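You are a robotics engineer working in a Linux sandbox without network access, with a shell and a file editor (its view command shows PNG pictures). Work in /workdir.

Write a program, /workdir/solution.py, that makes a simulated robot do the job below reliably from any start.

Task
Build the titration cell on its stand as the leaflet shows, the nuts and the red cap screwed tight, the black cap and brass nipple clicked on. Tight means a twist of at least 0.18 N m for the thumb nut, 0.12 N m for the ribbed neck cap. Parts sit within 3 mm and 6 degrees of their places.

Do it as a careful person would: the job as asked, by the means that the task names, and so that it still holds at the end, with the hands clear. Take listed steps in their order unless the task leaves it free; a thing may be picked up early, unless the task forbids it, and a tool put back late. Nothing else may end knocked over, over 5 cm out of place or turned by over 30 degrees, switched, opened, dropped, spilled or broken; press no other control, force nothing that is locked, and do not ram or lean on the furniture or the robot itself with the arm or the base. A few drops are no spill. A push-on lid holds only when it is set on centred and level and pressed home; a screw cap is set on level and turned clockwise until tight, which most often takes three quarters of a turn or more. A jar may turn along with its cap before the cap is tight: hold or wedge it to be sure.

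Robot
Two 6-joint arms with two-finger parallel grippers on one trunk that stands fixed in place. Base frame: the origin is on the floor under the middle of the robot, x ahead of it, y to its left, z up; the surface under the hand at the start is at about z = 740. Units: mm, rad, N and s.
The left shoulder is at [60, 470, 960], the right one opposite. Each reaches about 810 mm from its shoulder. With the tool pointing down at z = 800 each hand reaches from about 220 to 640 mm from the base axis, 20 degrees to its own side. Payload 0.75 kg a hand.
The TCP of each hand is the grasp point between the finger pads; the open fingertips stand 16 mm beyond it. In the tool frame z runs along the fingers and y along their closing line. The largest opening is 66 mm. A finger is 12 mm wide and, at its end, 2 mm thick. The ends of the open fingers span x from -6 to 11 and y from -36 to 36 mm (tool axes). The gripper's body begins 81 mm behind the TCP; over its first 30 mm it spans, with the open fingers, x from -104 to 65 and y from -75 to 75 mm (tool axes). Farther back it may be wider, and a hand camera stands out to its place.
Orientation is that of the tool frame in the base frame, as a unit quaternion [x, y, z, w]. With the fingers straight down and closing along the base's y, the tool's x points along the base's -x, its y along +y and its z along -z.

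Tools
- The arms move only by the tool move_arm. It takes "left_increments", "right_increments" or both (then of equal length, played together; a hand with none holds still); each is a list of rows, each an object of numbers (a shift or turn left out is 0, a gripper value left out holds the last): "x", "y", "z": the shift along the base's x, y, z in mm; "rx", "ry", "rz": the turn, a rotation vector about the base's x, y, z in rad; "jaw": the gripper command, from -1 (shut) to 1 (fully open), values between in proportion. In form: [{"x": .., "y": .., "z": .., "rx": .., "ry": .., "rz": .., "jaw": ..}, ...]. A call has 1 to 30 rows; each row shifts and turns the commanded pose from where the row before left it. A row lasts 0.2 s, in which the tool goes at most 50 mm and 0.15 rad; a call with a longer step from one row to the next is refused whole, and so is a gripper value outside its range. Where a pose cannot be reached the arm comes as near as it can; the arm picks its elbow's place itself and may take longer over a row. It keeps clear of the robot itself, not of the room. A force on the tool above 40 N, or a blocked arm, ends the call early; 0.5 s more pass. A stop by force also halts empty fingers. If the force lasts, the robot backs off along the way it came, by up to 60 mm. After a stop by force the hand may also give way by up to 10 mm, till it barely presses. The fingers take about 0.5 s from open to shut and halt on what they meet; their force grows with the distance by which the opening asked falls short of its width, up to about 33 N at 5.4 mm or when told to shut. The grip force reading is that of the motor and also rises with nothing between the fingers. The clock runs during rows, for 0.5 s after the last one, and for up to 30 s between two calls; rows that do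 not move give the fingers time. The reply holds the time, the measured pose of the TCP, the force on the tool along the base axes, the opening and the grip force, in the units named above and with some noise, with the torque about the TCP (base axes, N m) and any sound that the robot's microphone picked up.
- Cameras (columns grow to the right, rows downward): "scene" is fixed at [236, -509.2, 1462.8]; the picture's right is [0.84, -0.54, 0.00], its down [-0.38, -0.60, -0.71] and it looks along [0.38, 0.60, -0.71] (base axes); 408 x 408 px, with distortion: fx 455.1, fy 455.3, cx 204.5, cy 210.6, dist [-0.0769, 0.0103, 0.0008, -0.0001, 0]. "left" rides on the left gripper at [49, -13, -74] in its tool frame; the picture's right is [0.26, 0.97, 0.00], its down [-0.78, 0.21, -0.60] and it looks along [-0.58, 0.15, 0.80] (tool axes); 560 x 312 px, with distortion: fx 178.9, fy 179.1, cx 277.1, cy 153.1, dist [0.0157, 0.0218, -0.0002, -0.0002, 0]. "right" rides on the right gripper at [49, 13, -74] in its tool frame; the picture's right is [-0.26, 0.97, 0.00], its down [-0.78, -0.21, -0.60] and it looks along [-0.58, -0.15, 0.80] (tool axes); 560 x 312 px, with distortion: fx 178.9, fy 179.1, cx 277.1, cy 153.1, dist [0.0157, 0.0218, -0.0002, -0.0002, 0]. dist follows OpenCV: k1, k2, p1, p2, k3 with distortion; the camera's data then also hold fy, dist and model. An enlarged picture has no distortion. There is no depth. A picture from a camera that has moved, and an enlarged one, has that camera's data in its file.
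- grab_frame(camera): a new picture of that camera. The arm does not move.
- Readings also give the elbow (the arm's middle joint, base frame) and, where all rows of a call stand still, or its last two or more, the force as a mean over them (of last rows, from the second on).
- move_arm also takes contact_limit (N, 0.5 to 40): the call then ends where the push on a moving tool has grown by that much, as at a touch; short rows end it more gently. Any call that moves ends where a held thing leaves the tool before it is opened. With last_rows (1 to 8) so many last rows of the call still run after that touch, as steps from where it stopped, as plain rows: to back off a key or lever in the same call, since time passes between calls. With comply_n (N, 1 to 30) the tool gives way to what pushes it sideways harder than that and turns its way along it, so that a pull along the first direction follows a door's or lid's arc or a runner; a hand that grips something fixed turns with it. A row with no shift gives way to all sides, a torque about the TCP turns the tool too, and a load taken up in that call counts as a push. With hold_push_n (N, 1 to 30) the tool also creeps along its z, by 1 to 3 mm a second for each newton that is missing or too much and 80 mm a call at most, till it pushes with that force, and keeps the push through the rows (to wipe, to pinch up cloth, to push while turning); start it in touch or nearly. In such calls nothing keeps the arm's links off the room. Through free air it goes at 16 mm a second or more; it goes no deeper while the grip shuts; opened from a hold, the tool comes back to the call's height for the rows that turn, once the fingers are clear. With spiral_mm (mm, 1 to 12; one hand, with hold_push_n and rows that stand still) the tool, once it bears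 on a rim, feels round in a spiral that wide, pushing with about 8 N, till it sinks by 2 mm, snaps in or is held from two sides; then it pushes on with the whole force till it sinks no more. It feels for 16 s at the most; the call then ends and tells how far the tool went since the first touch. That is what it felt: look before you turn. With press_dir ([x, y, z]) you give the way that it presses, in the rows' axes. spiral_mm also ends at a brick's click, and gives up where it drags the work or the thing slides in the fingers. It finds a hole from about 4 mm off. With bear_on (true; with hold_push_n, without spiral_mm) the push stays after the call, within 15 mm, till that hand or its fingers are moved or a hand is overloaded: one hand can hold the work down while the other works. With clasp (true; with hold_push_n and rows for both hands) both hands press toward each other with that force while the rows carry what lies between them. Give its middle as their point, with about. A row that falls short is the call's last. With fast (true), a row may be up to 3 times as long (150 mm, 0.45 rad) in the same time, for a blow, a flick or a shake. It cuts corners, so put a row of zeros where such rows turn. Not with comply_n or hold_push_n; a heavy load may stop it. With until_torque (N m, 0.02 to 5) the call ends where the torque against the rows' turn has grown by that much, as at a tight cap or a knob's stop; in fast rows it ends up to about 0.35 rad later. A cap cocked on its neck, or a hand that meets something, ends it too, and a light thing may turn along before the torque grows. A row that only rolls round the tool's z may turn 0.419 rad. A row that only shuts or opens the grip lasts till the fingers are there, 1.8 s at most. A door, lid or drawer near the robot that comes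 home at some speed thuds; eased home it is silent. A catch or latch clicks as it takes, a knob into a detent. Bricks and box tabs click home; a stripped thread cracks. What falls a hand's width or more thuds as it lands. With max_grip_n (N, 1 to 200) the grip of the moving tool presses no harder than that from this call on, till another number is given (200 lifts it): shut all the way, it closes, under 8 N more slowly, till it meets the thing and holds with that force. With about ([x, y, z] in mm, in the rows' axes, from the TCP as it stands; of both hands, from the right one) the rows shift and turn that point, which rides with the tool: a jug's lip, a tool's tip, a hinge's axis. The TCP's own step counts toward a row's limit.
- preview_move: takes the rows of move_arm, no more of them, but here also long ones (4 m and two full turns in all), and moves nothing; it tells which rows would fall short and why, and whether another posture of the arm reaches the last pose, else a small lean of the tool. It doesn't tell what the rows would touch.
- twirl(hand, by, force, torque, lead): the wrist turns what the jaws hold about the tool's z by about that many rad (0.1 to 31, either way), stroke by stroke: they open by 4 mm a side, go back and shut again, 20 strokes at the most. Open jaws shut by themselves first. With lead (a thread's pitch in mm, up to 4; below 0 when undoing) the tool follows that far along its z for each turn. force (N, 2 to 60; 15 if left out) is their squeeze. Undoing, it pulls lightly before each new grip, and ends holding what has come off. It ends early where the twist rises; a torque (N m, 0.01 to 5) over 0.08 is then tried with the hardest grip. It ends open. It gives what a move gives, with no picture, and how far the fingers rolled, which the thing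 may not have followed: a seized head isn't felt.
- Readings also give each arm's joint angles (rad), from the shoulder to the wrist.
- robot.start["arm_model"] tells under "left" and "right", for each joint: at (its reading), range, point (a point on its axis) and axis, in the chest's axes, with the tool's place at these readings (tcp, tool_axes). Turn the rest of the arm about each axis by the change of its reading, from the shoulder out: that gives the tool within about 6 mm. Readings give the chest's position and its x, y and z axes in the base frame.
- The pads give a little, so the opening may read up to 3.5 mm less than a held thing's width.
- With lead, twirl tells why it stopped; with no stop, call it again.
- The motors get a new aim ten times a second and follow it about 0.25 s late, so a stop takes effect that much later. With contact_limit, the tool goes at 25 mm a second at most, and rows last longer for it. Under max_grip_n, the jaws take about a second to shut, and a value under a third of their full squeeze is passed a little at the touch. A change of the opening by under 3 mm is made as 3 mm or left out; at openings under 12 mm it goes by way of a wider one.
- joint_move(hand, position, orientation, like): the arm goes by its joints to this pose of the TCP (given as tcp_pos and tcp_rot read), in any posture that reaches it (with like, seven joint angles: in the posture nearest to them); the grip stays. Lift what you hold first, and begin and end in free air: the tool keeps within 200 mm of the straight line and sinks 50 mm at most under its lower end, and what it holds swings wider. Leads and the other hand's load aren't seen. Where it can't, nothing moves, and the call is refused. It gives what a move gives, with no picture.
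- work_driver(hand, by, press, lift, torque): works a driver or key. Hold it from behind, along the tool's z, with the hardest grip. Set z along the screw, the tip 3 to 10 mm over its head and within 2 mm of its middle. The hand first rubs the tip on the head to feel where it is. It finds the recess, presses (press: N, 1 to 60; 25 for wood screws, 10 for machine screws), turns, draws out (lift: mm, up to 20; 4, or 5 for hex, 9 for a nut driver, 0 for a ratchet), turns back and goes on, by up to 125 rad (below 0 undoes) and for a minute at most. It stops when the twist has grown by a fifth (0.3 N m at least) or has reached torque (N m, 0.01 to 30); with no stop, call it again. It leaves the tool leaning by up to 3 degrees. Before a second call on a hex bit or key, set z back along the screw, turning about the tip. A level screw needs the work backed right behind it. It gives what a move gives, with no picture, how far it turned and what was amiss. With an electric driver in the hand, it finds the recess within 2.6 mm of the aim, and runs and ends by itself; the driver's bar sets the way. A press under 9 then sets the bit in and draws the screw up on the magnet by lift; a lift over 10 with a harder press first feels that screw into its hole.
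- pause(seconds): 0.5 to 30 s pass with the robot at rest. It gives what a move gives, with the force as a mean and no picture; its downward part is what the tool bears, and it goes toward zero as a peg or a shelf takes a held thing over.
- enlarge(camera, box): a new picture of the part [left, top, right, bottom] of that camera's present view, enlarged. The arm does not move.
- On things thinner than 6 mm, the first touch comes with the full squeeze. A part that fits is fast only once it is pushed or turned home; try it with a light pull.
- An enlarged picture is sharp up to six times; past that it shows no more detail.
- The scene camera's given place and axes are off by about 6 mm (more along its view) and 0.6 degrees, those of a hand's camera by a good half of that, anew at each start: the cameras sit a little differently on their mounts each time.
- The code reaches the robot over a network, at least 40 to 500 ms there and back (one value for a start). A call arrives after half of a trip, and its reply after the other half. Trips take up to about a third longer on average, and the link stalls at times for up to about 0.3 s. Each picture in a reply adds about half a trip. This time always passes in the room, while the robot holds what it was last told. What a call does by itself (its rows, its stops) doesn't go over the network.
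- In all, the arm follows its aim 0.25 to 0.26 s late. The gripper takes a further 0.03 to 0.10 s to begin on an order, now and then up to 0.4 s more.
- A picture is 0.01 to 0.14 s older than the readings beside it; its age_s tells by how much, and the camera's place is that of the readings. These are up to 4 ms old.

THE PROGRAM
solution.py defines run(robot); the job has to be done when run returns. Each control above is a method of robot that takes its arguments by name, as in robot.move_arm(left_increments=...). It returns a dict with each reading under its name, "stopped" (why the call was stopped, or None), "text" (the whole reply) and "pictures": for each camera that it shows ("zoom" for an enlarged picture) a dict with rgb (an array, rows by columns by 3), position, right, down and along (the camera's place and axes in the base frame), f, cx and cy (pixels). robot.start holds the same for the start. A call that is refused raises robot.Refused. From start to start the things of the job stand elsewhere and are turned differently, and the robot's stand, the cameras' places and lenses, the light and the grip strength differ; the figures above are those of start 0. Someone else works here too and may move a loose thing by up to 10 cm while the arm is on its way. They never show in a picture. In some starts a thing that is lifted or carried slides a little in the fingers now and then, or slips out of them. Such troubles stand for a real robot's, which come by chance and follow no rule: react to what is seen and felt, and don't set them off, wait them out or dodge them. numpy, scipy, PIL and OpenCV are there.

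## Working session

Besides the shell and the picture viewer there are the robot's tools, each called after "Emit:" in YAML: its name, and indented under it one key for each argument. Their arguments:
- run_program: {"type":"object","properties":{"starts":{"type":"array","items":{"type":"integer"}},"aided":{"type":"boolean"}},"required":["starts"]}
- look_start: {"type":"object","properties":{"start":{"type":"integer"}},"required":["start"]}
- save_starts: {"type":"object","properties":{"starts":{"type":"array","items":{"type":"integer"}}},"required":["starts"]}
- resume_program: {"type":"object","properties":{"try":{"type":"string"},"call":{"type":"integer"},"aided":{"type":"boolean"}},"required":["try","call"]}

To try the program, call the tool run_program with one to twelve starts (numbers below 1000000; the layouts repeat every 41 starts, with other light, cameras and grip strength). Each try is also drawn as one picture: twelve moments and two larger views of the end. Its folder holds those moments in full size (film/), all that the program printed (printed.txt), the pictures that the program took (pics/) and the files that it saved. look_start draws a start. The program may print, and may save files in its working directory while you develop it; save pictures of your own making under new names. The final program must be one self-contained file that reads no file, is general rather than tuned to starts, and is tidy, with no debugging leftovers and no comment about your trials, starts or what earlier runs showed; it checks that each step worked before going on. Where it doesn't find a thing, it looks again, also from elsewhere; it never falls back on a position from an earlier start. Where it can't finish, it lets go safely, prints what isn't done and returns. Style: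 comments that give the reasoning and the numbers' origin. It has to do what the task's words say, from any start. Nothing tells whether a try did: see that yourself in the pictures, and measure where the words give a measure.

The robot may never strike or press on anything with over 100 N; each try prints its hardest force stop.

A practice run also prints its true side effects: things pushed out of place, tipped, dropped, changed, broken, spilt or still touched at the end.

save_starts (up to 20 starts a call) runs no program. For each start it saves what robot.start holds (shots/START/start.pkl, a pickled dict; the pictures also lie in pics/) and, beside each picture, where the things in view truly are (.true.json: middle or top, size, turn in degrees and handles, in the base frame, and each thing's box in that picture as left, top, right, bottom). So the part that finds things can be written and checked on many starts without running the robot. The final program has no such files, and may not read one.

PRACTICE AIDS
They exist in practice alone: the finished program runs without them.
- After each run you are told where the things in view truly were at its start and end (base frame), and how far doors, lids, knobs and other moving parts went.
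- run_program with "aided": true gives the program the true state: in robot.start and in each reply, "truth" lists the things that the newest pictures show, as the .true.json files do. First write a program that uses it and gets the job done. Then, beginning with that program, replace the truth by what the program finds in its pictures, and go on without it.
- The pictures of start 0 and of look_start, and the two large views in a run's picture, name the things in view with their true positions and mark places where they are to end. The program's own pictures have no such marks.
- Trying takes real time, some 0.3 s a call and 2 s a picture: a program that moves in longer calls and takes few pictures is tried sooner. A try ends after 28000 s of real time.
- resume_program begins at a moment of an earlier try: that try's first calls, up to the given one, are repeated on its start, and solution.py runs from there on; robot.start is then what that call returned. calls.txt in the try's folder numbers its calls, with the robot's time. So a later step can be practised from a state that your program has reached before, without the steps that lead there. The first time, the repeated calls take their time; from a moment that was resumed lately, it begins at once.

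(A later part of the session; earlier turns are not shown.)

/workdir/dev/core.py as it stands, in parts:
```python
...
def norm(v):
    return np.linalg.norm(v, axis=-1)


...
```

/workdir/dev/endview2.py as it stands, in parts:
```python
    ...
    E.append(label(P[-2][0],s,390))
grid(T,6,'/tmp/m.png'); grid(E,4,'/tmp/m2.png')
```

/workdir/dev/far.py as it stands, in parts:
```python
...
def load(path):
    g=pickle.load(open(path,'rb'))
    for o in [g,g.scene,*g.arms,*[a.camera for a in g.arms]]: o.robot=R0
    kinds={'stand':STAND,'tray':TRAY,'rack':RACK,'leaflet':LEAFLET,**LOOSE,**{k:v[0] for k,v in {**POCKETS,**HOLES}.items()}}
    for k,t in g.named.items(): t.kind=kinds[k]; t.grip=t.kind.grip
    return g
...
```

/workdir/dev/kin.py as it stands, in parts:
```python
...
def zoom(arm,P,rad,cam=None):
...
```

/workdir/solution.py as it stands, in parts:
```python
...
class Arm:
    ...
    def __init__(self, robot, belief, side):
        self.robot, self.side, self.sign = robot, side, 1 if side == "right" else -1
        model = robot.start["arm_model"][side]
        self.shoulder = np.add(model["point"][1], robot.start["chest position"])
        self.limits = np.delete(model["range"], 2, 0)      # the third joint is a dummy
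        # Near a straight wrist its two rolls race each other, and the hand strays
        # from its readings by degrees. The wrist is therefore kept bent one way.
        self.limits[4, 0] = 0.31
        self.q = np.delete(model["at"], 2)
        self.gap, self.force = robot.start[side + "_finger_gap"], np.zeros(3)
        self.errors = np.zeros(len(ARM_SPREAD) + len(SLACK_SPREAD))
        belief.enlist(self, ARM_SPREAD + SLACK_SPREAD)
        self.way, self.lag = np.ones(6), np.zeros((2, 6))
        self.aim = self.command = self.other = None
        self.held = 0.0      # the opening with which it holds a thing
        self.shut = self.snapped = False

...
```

```bash
cd /workdir && for d in runs/069_* runs/070_*; do echo "== $d"; grep -h "true offset\|after pour\|^[0-9]* *pour\|poured\|LOST\|Trouble\|SEATED bar" $d/log.txt | cut -c1-150 | head -9; tail -2 $d/printed.txt | cut -c1-200; done 2>/dev/null | head -170
```

```text
== runs/069_start123
262 true offset [0.1 1.1 0. ]
262 SEATED bar [3.6 3.8 7.5] 0.06
262 pour (np.float64(1.6308739283955958), 'right', array([ 300. , -289.7,  847.5]), array([ 0. ,  0.8, -0.5]), np.float64(50.98017060147284))
282 poured [ 300.6 -226.6  806.7] [-0.   0.9 -0.5] [-3.  -5.8  0.1]
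376 true offset [-0.2  0.4  0. ]
376 SEATED bar [-6.3 -1.3  7.5] 0.22
376 pour (np.float64(1.50983333437244), 'right', array([ 300. , -289.7,  847.5]), array([ 0. ,  0.8, -0.5]), np.float64(50.97977771488256))
395 poured [ 299.9 -226.   807.1] [-0.   0.8 -0.5] [-1.5 -4.3  2.1]
485 true offset [ 0.6 -1.6  0. ]
stopped after stir bar
== runs/069_start125
276 true offset [-1.3 -1.1  0. ]
276 SEATED bar [5.7 2.3 7.5] -1.73
276 pour (np.float64(3.5088387493458644), 'right', array([ 300. , -289.7,  847.5]), array([ 0. ,  0.8, -0.5]), np.float64(50.99911093011213))
295 poured [ 300.6 -227.1  806. ] [-0.   0.8 -0.5] [-1.7 -4.9  1. ]
388 true offset [ 0.2 -2.7  0. ]
388 SEATED bar [-0.2  5.2  7.5] -0.06
388 pour (np.float64(3.5087043930090855), 'right', array([ 300. , -289.7,  847.5]), array([ 0. ,  0.8, -0.5]), np.float64(51.01075252737824))
407 poured [ 300.2 -225.6  807.7] [ 0.   0.9 -0.5] [-1.6 -4.9  0.7]
503 true offset [-1.4  0.6  0. ]
stopped after stir bar
== runs/069_start127
261 true offset [ 0.4 -0.4  0. ]
261 SEATED bar [ 6.1 -1.6  7.5] -0.21
261 pour (np.float64(2.8093434570127167), 'left', array([292.3, 488.7, 847.5]), array([ 0.2, -0.8, -0.5]), np.float64(50.99774181246004))
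280 poured [308.8 427.5 806.8] [ 0.2 -0.8 -0.5] [-2.2  2.7  2.2]
308 SEATED bar [  0.2 -15.8   7.5] 33.24
308 pour (np.float64(2.8099516046960966), 'left', array([292.3, 488.7, 847.5]), array([ 0.2, -0.8, -0.5]), np.float64(50.96177514651154))
324 poured [309.4 426.8 806.1] [ 0.2 -0.8 -0.5] [-3.3  2.5  3.1]
351 SEATED bar [  1.1 -16.7   7.5] 30.40
351 pour (np.float64(2.80907012872719), 'left', array([292.3, 488.7, 847.5]), array([ 0.2, -0.8, -0.5]), np.float64(50.951622791855435))
stopped after stir bar
== runs/069_start129
254 true offset [ 0.2 -0.4  0. ]
254 SEATED bar [5.  4.  7.5] 0.39
254 pour (np.float64(2.1462988912022496), 'left', array([502.3,  -8.7, 847.5]), array([ 0.2,  0.8, -0.5]), np.float64(50.96165210697935))
274 poured [520.3  51.6 809.3] [ 0.2  0.8 -0.5] [-0.2 -0.5 -0.3]
304 SEATED bar [ 15.9 -14.7   7.5] 8.09
304 pour (np.float64(2.148016555456545), 'left', array([502.3,  -8.7, 847.5]), array([ 0.2,  0.8, -0.5]), np.float64(50.98183425771798))
325 poured [518.5  52.3 805.3] [ 0.2  0.8 -0.5] [-4.   1.8  0.9]
358 SEATED bar [ 16.1 -14.6   7.5] 4.68
358 pour (np.float64(2.1483927022467055), 'left', array([502.3,  -8.7, 847.5]), array([ 0.2,  0.8, -0.5]), np.float64(50.953329327883075))
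stopped after stir bar
== runs/069_start131
293 true offset [1.  0.6 0. ]
293 SEATED bar [2.7 5.8 7.5] -0.09
293 pour (np.float64(3.543108066575601), 'right', array([ 300. , -289.7,  847.5]), array([ 0. ,  0.8, -0.5]), np.float64(51.024072249628894))
310 poured [ 300.4 -225.8  806.5] [-0.   0.9 -0.5] [-1.9 -5.5  0.3]
398 true offset [-0.4 -0.3  0. ]
398 SEATED bar [-3.8  4.   7.5] -0.35
398 pour (np.float64(3.5462012342517326), 'right', array([ 300. , -289.7,  847.5]), array([ 0. ,  0.8, -0.5]), np.float64(51.042212923729856))
417 poured [ 300.2 -226.7  805.7] [-0.   0.8 -0.5] [-2.  -4.3  0.7]
446 SEATED bar [23.3 13.4  7.5] 65.54
stopped after stir bar
== runs/069_start133
76 LOST gasket it is not where it was
97 LOST gasket it slipped out of the left hand
337 true offset [-1.   0.6  0. ]
337 SEATED bar [4.5 2.  7.5] 1.09
337 pour (np.float64(3.235304986356854), 'left', array([270.3, 260. , 847.5]), array([ 0.8,  0. , -0.5]), np.float64(51.01087948258771))
355 poured [333.5 260.  806.2] [ 0.9 -0.  -0.5] [-5.7  2.6  1. ]
386 SEATED bar [26.5  1.7  7.5] 88.95
386 pour (np.float64(3.2330869731209164), 'left', array([270.3, 260. , 847.5]), array([ 0.8,  0. , -0.5]), np.float64(50.97777961013943))
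404 poured [333.4 260.5 807. ] [ 0.9  0.  -0.5] [-5.   2.   1.4]
stopped after stir bar
== runs/069_start136
258 true offset [ 1.9  0.2 -0. ]
258 SEATED bar [1.9 7.1 7.5] 1.44
258 pour (np.float64(3.4982871447472492), 'right', array([ 300. , -289.7,  847.5]), array([ 0. ,  0.8, -0.5]), np.float64(51.04639713492229))
277 poured [ 299.2 -227.1  805.3] [-0.   0.9 -0.5] [-1.8 -4.3  2.3]
425 LOST cup it does not go into its place
455 SEATED bar [-12.6 -10.    7.5] -50.76
455 pour (np.float64(3.498968108810204), 'right', array([ 300. , -289.7,  847.5]), array([ 0. ,  0.8, -0.5]), np.float64(50.95125708705744))
474 poured [ 300.2 -226.4  806.1] [ 0.   0.8 -0.5] [-1.8 -5.3  2.4]
562 true offset [ 1.4 -0.9  0. ]
stopped after stir bar
== runs/069_start139
258 true offset [-0.9 -1.4  0. ]
258 SEATED bar [5.2 4.2 7.5] -0.79
258 pour (np.float64(2.6562429343364578), 'left', array([300. , 449.7, 847.5]), array([ 0. , -0.8, -0.5]), np.float64(51.018809784005946))
275 poured [300.7 384.9 807.2] [ 0.  -0.9 -0.5] [-2.5  2.6  0.8]
300 SEATED bar [14.4 -7.4  7.5] 61.80
300 pour (np.float64(2.9425558904751536), 'left', array([292.3, 448.7, 847.5]), array([ 0.2, -0.8, -0.5]), np.float64(51.0045858349148))
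317 poured [309.5 388.3 806.4] [ 0.2 -0.8 -0.5] [-2.8  3.3  0.3]
379 true offset [-1.  -1.3  0. ]
379 SEATED bar [7.4 0.6 7.5] 0.41
stopped after stir bar
== runs/070_start124
275 true offset True [-0.6 -5.4  0. ]
275 SEATED bar [9.5 4.  0. ] 0.54
275 pour (np.float64(3.2650533074325407), 'left', array([334.8, 489.3, 817.5]), array([ 0.1, -0.8, -0.5]), np.float64(45.99107920433782))
294 poured [346.3 426.6 777.6] [ 0.1 -0.8 -0.5] [-3.   1.9  1.5]
314 LOST cup it has slid in the fingers
347 after pour False [-64.1 286.6 -38.8]
    raise Trouble("no hand can bring the %s to its place" % thing.name)
core.Trouble: no hand can bring the stir bar to its place
FAILED after ['cup'] Trouble('no hand can bring the stir bar to its place')
== runs/070_start127
264 true offset True [0.  2.6 0. ]
264 SEATED bar [ 3.2 -1.5 -0. ] -0.20
264 pour (np.float64(3.3580181420338153), 'left', array([334.8, 489.3, 817.5]), array([ 0.1, -0.8, -0.5]), np.float64(46.01844815108141))
281 poured [347.5 426.3 777.5] [ 0.2 -0.8 -0.5] [-2.9  2.1  1.5]
313 after pour False [-33.3 280.9 -39.1]
    raise Trouble("no hand can bring the %s to its place" % thing.name)
core.Trouble: no hand can bring the stir bar to its place
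FAILED after ['cup'] Trouble('no hand can bring the stir bar to its place')
== runs/070_start129
263 true offset True [0.1 0.8 0. ]
263 SEATED bar [4.  3.9 0. ] 0.25
263 pour (np.float64(3.4798870843695555), 'left', array([514.8,  30.7, 817.5]), array([ 0.1,  0.8, -0.5]), np.float64(46.04651713238031))
285 poured [525.1  93.4 774.1] [ 0.1  0.8 -0.5] [-4.9  2.1  3.1]
316 after pour False [149.1 118.7 -41.7]
355 true offset True [ 0.7 -0.4 -0. ]
355 SEATED bar [ 4.4 -4.   0. ] 0.16
355 pour (np.float64(3.476992223745059), 'left', array([514.8,  30.7, 817.5]), array([ 0.1,  0.8, -0.5]), np.float64(45.93968195278638))
375 poured [525.6  93.8 775.2] [ 0.1  0.8 -0.5] [-4.3  1.9  0.9]
stopped after stir bar
== runs/070_start133
286 true offset True [ 0.4 -2.3  0. ]
286 SEATED bar [7.6 2.6 0. ] 1.31
286 pour (np.float64(2.5676392831903394), 'left', array([547.9, 310.2, 817.5]), array([-0.8, -0.3, -0.5]), np.float64(51.030292130362035))
306 poured [488.  289.4 775.5] [-0.8 -0.3 -0.5] [-0.5  2.6  2.3]
335 after pour False [ 31.1 167.2 -40.9]
    raise Trouble("no hand can bring the %s to its place" % thing.name)
core.Trouble: no hand can bring the stir bar to its place
FAILED after ['cup'] Trouble('no hand can bring the stir bar to its place')
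== runs/070_start137
267 true offset True [1.5 1.  0. ]
267 SEATED bar [3.5 4.  0. ] -0.12
267 pour (np.float64(3.7685314325397457), 'right', array([ 414.9, -245.7,  817.5]), array([-0.4,  0.7, -0.5]), np.float64(45.98430953284763))
293 poured [ 383.  -191.8  776.7] [-0.4  0.7 -0.5] [-1.1 -2.9  0.8]
325 LOST cup it slipped out of the right hand
378 after pour True [ 7.7 -6.7  0. ]
386 after pour True [ 7.6 -6.9  0. ]
386 SEATED bar [ 2.5 10.   0. ] 21.03
386 pour (np.float64(3.7659059361743292), 'right', array([ 414.9, -245.7,  817.5]), array([-0.4,  0.7, -0.5]), np.float64(46.03240320072101))
stopped after stir bar
== runs/070_start139
262 true offset True [-0.9 -1.1  0. ]
262 SEATED bar [4.6 4.5 0. ] -0.02
262 pour (np.float64(3.638516070914215), 'right', array([325.1, -74.3, 817.5]), array([ 0.4, -0.7, -0.5]), np.float64(45.9593669135177))
283 poured [ 358.5 -128.   777.6] [ 0.4 -0.7 -0.5] [-4.1 -1.   2.2]
346 after pour False [   2.4 -226.7  -38.5]
    raise Trouble("no hand can bring the %s to its place" % thing.name)
core.Trouble: no hand can bring the stir bar to its place
FAILED after ['cup'] Trouble('no hand can bring the stir bar to its place')
```

```bash
cd /workdir && cmp solution.py runs/124_start3034/solution.py && echo same && grep -n "open(\|import \|pickle\|truth" solution.py; cat > /tmp/end.py <<'E'
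import json,cv2,numpy as np,glob
st={3023:(352,40),3024:(404,95),3025:(403,94),3026:(413,94),3027:(394,82),3028:(368,14),3029:(402,98),3030:(367,24),3031:(402,108),3032:(389,92),3033:(423,95),3034:(376,80)}
T=[];Z=[]
for s,(x,y) in st.items():
    d='runs/124_start%d'%s
    im=cv2.imread(sorted(glob.glob(d+'/film/*.png'))[-1])
    j=json.load(open(sorted(glob.glob(d+'/pics/*scene.json'),key=lambda f:int(f.split('/')[-1].split('_')[0]))[0]))
    X=(np.array([x,y,865.])-j['position'])@np.array([j['right'],j['down'],j['along']]).T
    k=im.shape[1]/408; u,v=int(k*(j['f']*X[0]/X[2]+j['cx'])),int(k*(j['f']*X[1]/X[2]+j['cy'])); h=int(52*k)
    o=cv2.resize(im[v-h:v+h,u-h:u+h],(390,390),interpolation=cv2.INTER_LANCZOS4); cv2.putText(o,str(s),(3,16),0,.55,(0,0,255),2); T.append(o)
cv2.imwrite('/tmp/m.png',np.vstack([np.hstack(T[i:i+4]) for i in range(0,12,4)]))
E
python3 /tmp/end.py
```

```text
same
15:import collections
16:import contextlib
17:import itertools
19:import cv2
20:import numpy as np
21:from scipy.spatial import ConvexHull
22:from scipy.spatial.transform import Rotation
1505:            # The first views are fitted far from the truth; they are taken again at the end.
```

View /tmp/m.png

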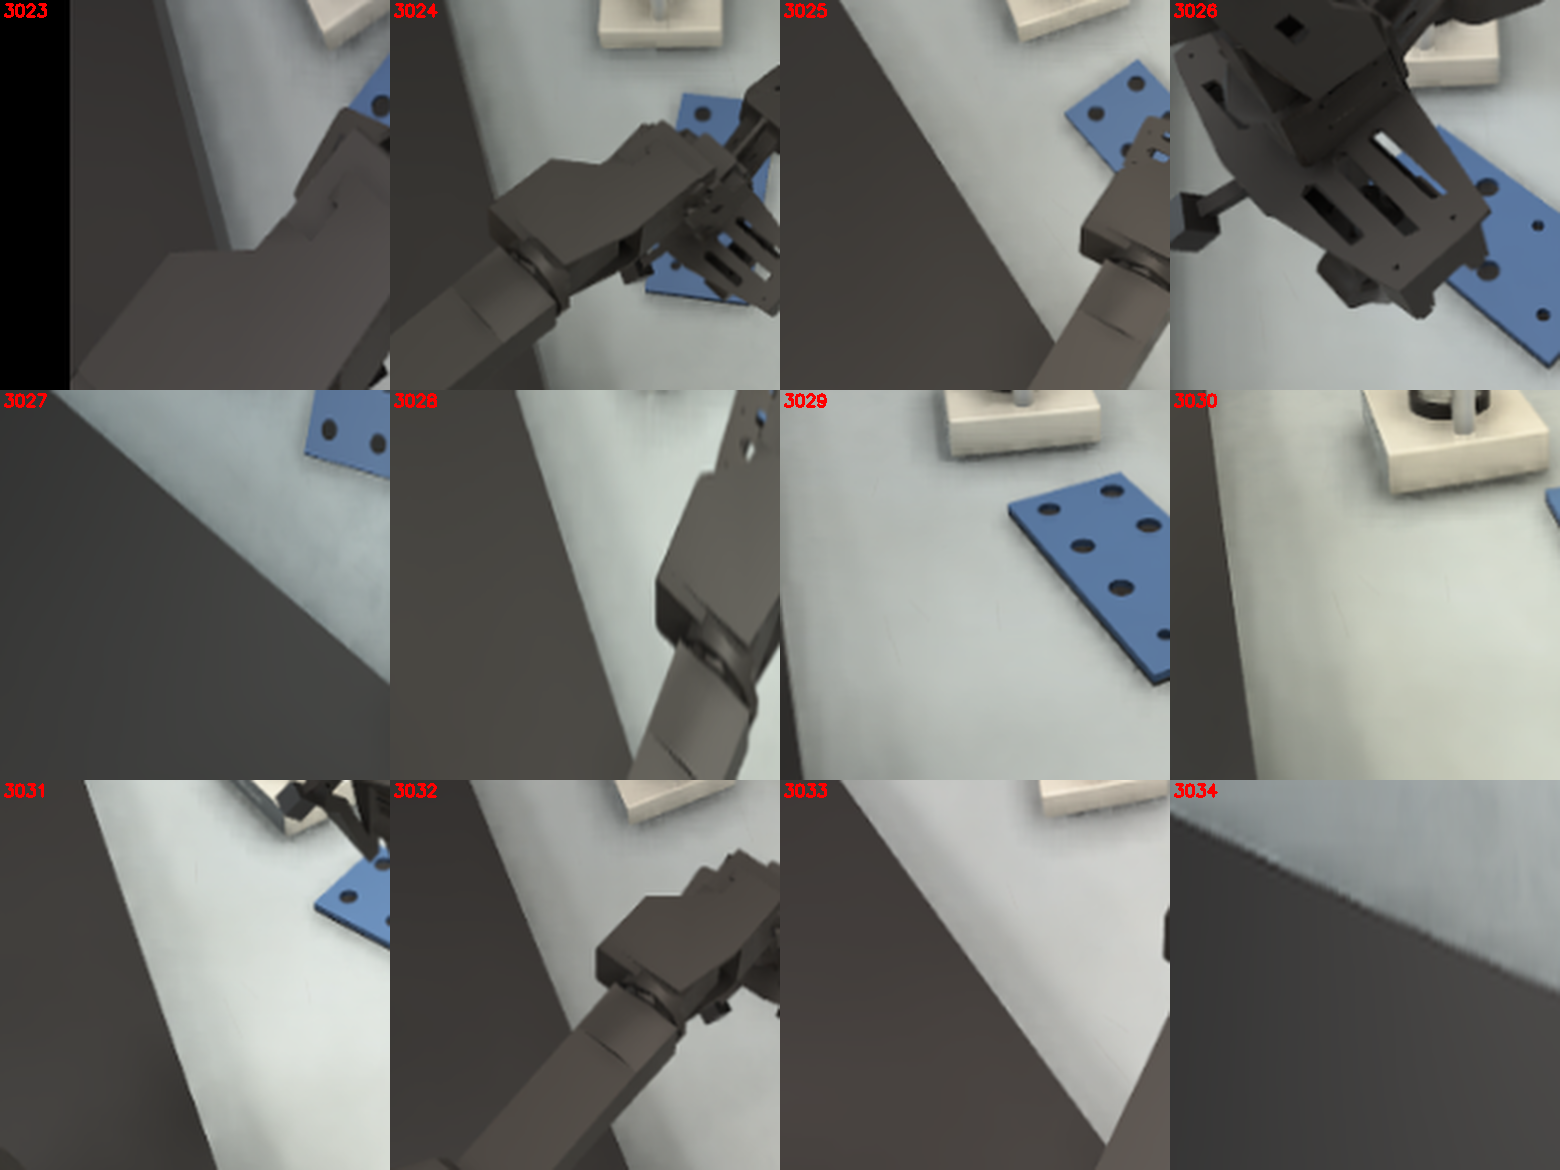

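```bash
cd /workdir && python3 -c "
import cv2;print(cv2.imread('runs/124_start3028/film/11_1553s.png').shape)" && sed -i 's|k=im.shape\[1\]/408;|w=im.shape[0]; im=im[:,(im.shape[1]-w)//2:][:,:w]; k=w/408;|' /tmp/end.py && python3 /tmp/end.py
```

```text
(400, 640, 3)
```

View /tmp/m.png

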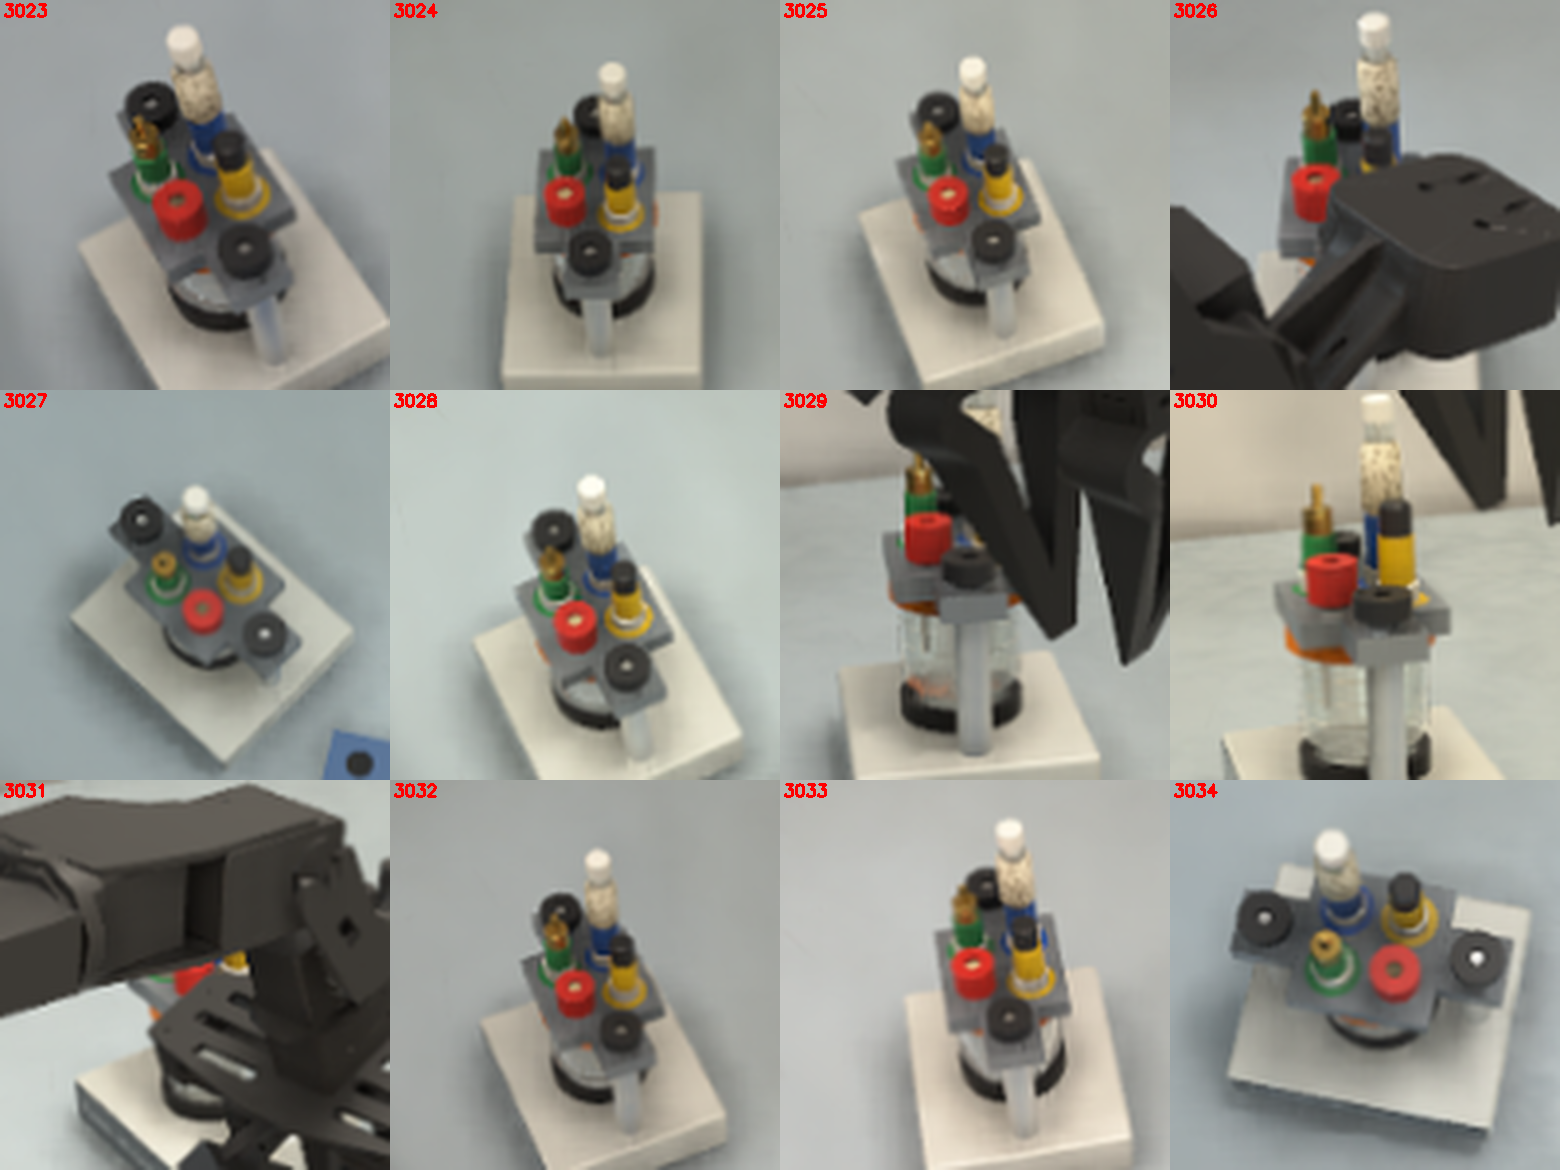

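```bash
cd /workdir && cat > /tmp/end2.py <<'E'
import cv2,numpy as np,glob
T=[]
for s in (3026,3029,3031):
    F=sorted(glob.glob('runs/124_start%d/pics/*zoom.png'%s),key=lambda f:int(f.split('/')[-1].split('_')[0]))
    for f in F[-16:]:
        o=cv2.resize(cv2.imread(f),(196,109),interpolation=cv2.INTER_AREA); cv2.putText(o,'%d %s'%(s,f.split('/')[-1][:-9]),(3,12),0,.4,(0,0,255),1); T.append(o)
cv2.imwrite('/tmp/m.png',np.vstack([np.hstack(T[i:i+8]) for i in range(0,48,8)]))
T=[]
for s in (3026,3029,3031):
    T.append(cv2.imread('runs/124_start%d/film.png'%s)[600:])
cv2.imwrite('/tmp/m2.png',np.vstack(T))
E
python3 /tmp/end2.py
for d in runs/124_*; do echo $d $(ls $d/pics/*.png | wc -l) $(awk '{g=$2-p; if(g>12) printf "%d:%ds ",$1,g; p=$2}' $d/calls.txt); done
```

```text
runs/124_start3023 205 73:12s 207:32s
runs/124_start3024 198
runs/124_start3025 200 71:15s 201:29s
runs/124_start3026 207 235:31s
runs/124_start3027 196 74:19s 203:35s
runs/124_start3028 199 75:12s 233:16s
runs/124_start3029 211 74:14s 237:13s
runs/124_start3030 204 75:13s 216:31s
runs/124_start3031 202 231:12s
runs/124_start3032 204
runs/124_start3033 198 71:14s
runs/124_start3034 206 72:13s
```

View /tmp/m.png

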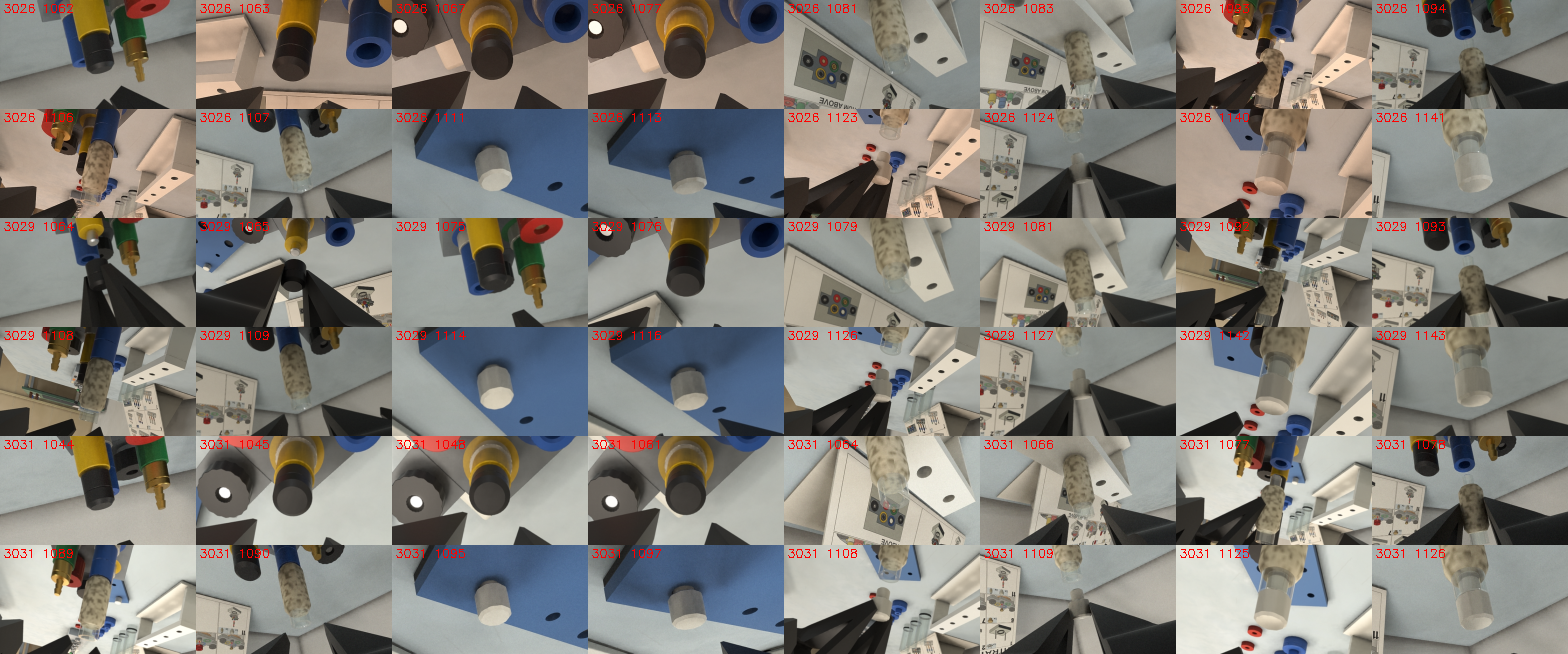

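View /workdir/runs/124_start3023/film.png

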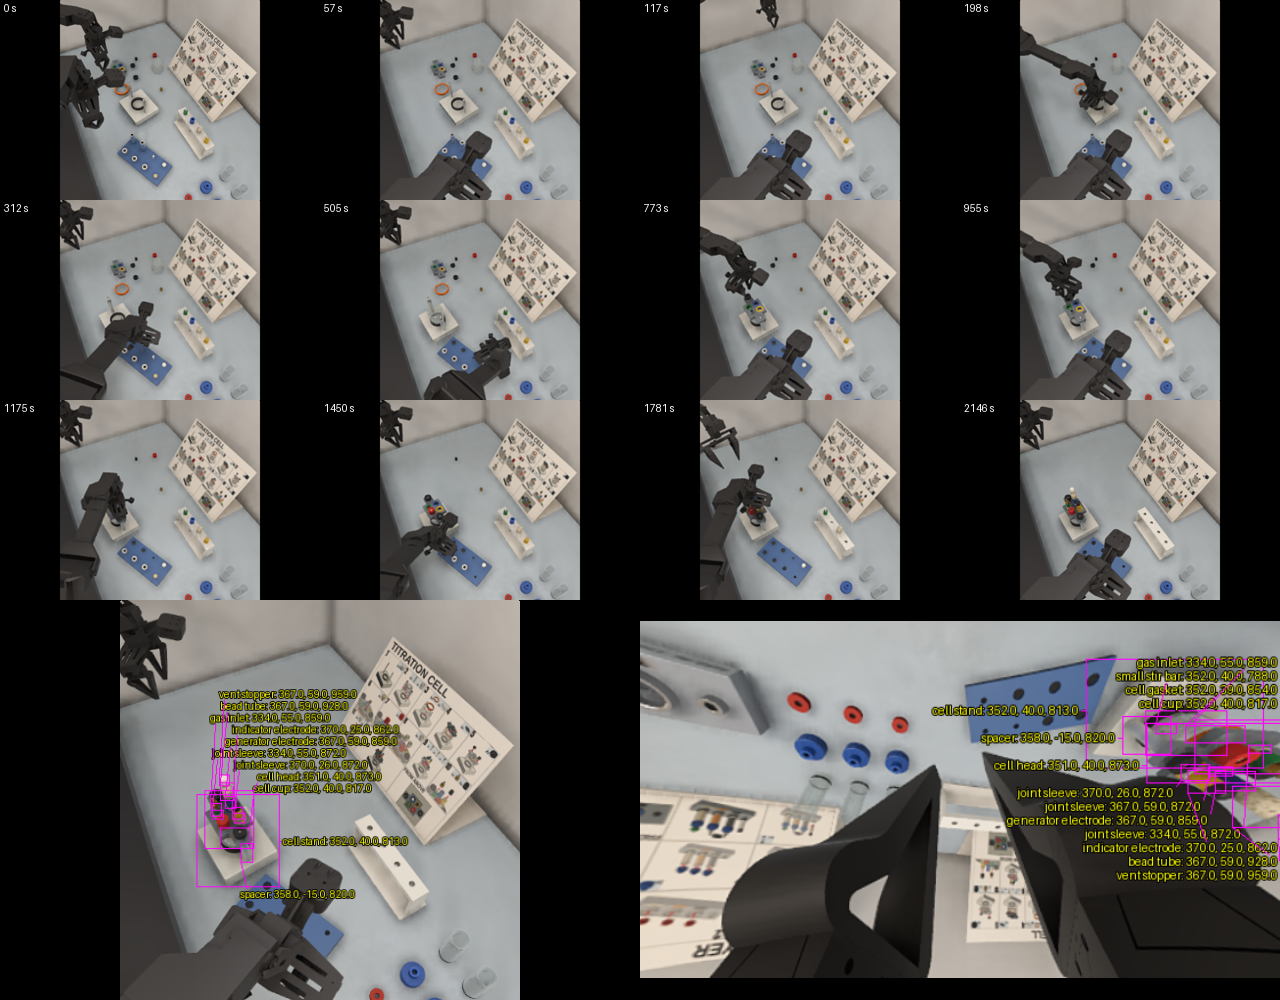

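```bash
cd /workdir && cat > /tmp/rec.py <<'E'
import json,glob,numpy as np,cv2
T=[]
for d in sorted(glob.glob('runs/124_*')):
    F=sorted(glob.glob(d+'/pics/*zoom.json'),key=lambda f:int(f.split('/')[-1].split('_')[0])); out=[]
    for k,f in enumerate(F):
        j=json.load(open(f)); n=int(f.split('/')[-1].split('_')[0])
        ray=np.array(j['along'])+np.array(j['right'])*(280-j['cx'])/j['f']+np.array(j['down'])*(156-j['cy'])/j['f']; ray/=np.linalg.norm(ray)
        t=np.array(j['position'])+300*ray
        if n>75 and abs(t[2]-813)<35 and 380<j['f']<450: out.append(n)
    print(d[-4:],len(F),out)
E
python3 /tmp/rec.py
```

```text
3023 202 [117, 1051, 1168]
3024 195 [118, 797, 854, 896, 939]
3025 197 [110, 625, 756, 765, 855, 897, 958, 1006, 1014]
3026 204 [145, 385, 820, 830, 897, 994, 1050]
3027 193 [117, 378, 880, 1032]
3028 196 [129, 146, 1001, 1047]
3029 208 [154, 895, 986, 1065]
3030 201 [118, 1122]
3031 199 [146, 630, 887, 927]
3032 201 [113, 757, 795, 925, 1110]
3033 195 [115, 131, 217, 228, 774, 811, 871, 918, 976, 1025]
3034 203 [113, 360, 888, 930, 1003, 1120]
```

```bash
cd /workdir && cat > /tmp/rec.py <<'E'
import json,glob,numpy as np,cv2
T=[]
for d in sorted(glob.glob('runs/124_*')):
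    F=sorted(glob.glob(d+'/pics/*zoom.json'),key=lambda f:int(f.split('/')[-1].split('_')[0])); out=[]
    for k,f in enumerate(F):
        j=json.load(open(f)); n=int(f.split('/')[-1].split('_')[0])
        ray=np.array(j['along'])+np.array(j['right'])*(280-j['cx'])/j['f']+np.array(j['down'])*(156-j['cy'])/j['f']; ray/=np.linalg.norm(ray)
        t=np.array(j['position'])+300*ray
        if n>100 and abs(t[2]-813)<30 and 395<j['f']<430 and 320<t[0]<470 and -20<t[1]<140:
            out.append(n)
            if n>160:
                for g in F[k-2:k+2]:
                    o=cv2.resize(cv2.imread(g[:-4]+'png'),(336,187),interpolation=cv2.INTER_AREA); cv2.putText(o,'%s %s'%(d[-4:],g.split('/')[-1][:-10]),(3,14),0,.5,(0,0,255),2); T.append(o)
    print(d[-4:],len(F),out)
if T: cv2.imwrite('/tmp/m.png',np.vstack([np.hstack(T[i:i+4]) for i in range(0,len(T),4)]))
print(len(T))
E
python3 /tmp/rec.py
```

```text
3023 202 [117]
3024 195 [118]
3025 197 [110]
3026 204 [145, 385]
3027 193 [117, 378]
3028 196 [129, 146, 1047]
3029 208 [154, 986]
3030 201 [118]
3031 199 [146]
3032 201 [113]
3033 195 [115]
3034 203 [113, 360]
20
```

View /tmp/m.png

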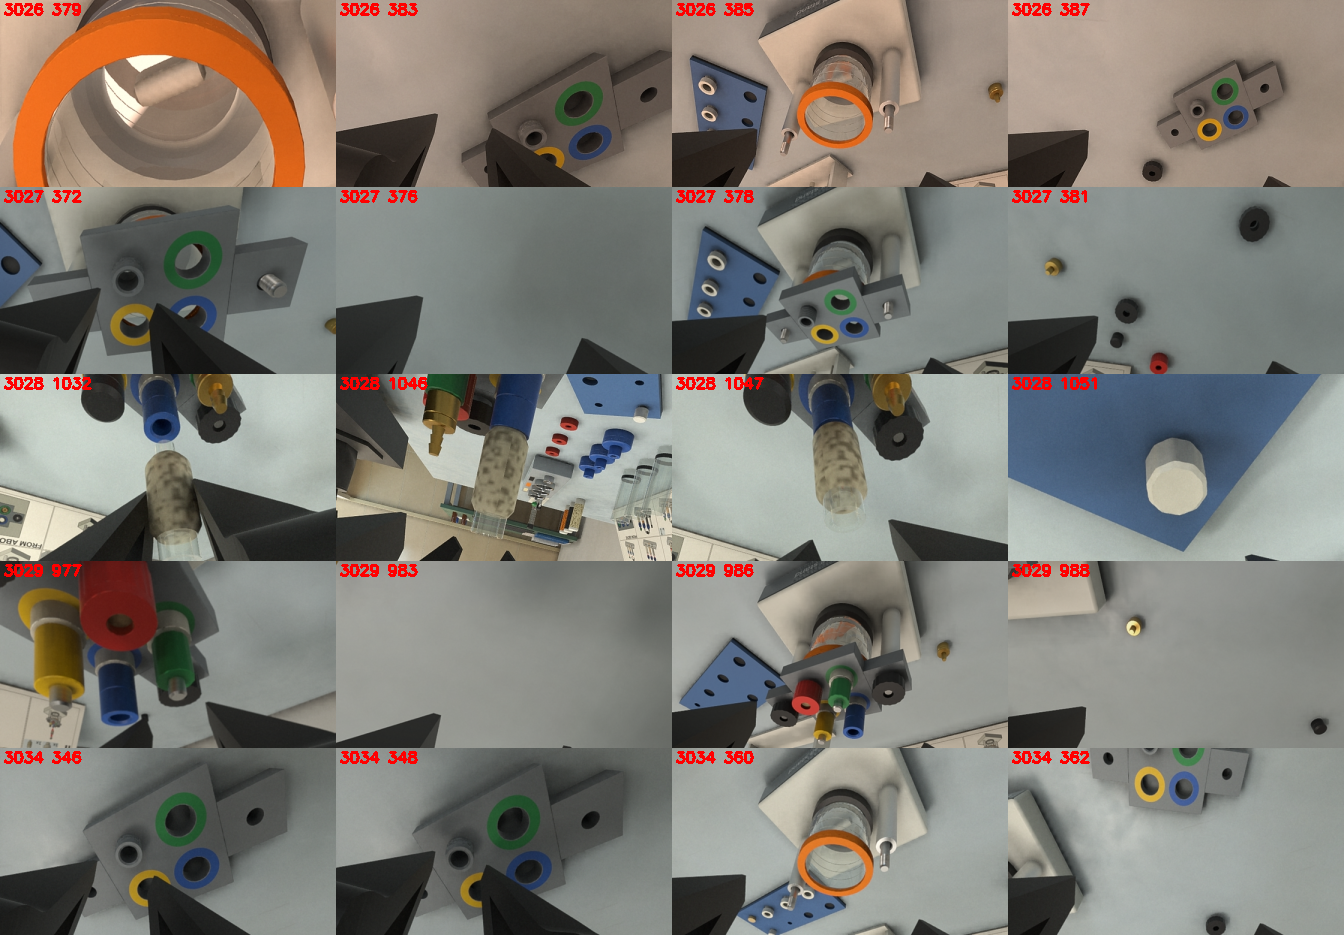

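```bash
cd /workdir && python3 - <<'E'
import glob,cv2,numpy as np,json
d='runs/124_start3034'
F=[f for f in sorted(glob.glob(d+'/pics/*.png'),key=lambda f:int(f.split('/')[-1].split('_')[0])) if 340<=int(f.split('/')[-1].split('_')[0])<=385][:12]
T=[]
for f in F:
    o=cv2.resize(cv2.imread(f),(336,187),interpolation=cv2.INTER_AREA); cv2.putText(o,f.split('/')[-1],(3,14),0,.5,(0,0,255),2); T.append(o)
    print(f.split('/')[-1],np.round(json.load(open(f[:-3]+'json'))['position']))
while len(T)%4: T.append(0*T[0])
cv2.imwrite('/tmp/m.png',np.vstack([np.hstack(T[i:i+4]) for i in range(0,len(T),4)]))
E
cmp solution.py /tmp/final_124.py && echo unchanged
```

```text
340_zoom.png [365. 129. 968.]
343_zoom.png [ 313.  136. 1015.]
346_zoom.png [300. 353. 886.]
348_zoom.png [301. 355. 865.]
360_zoom.png [ 245.  212. 1052.]
362_zoom.png [ 280.  326. 1060.]
364_zoom.png [ 230.  338. 1024.]
367_zoom.png [ 223.  276. 1024.]
369_zoom.png [264. 305. 886.]
371_zoom.png [265. 305. 866.]
383_zoom.png [ 409. -180. 1018.]
384_zoom.png [ 314.   66. 1007.]
unchanged
```

View /tmp/m.png

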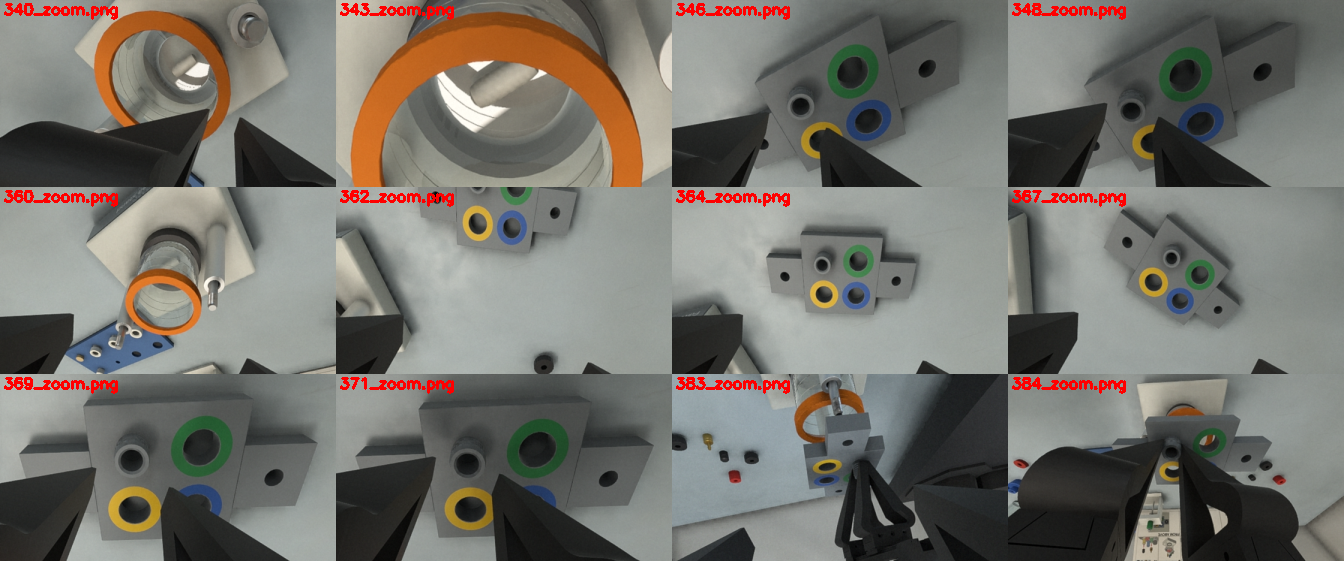

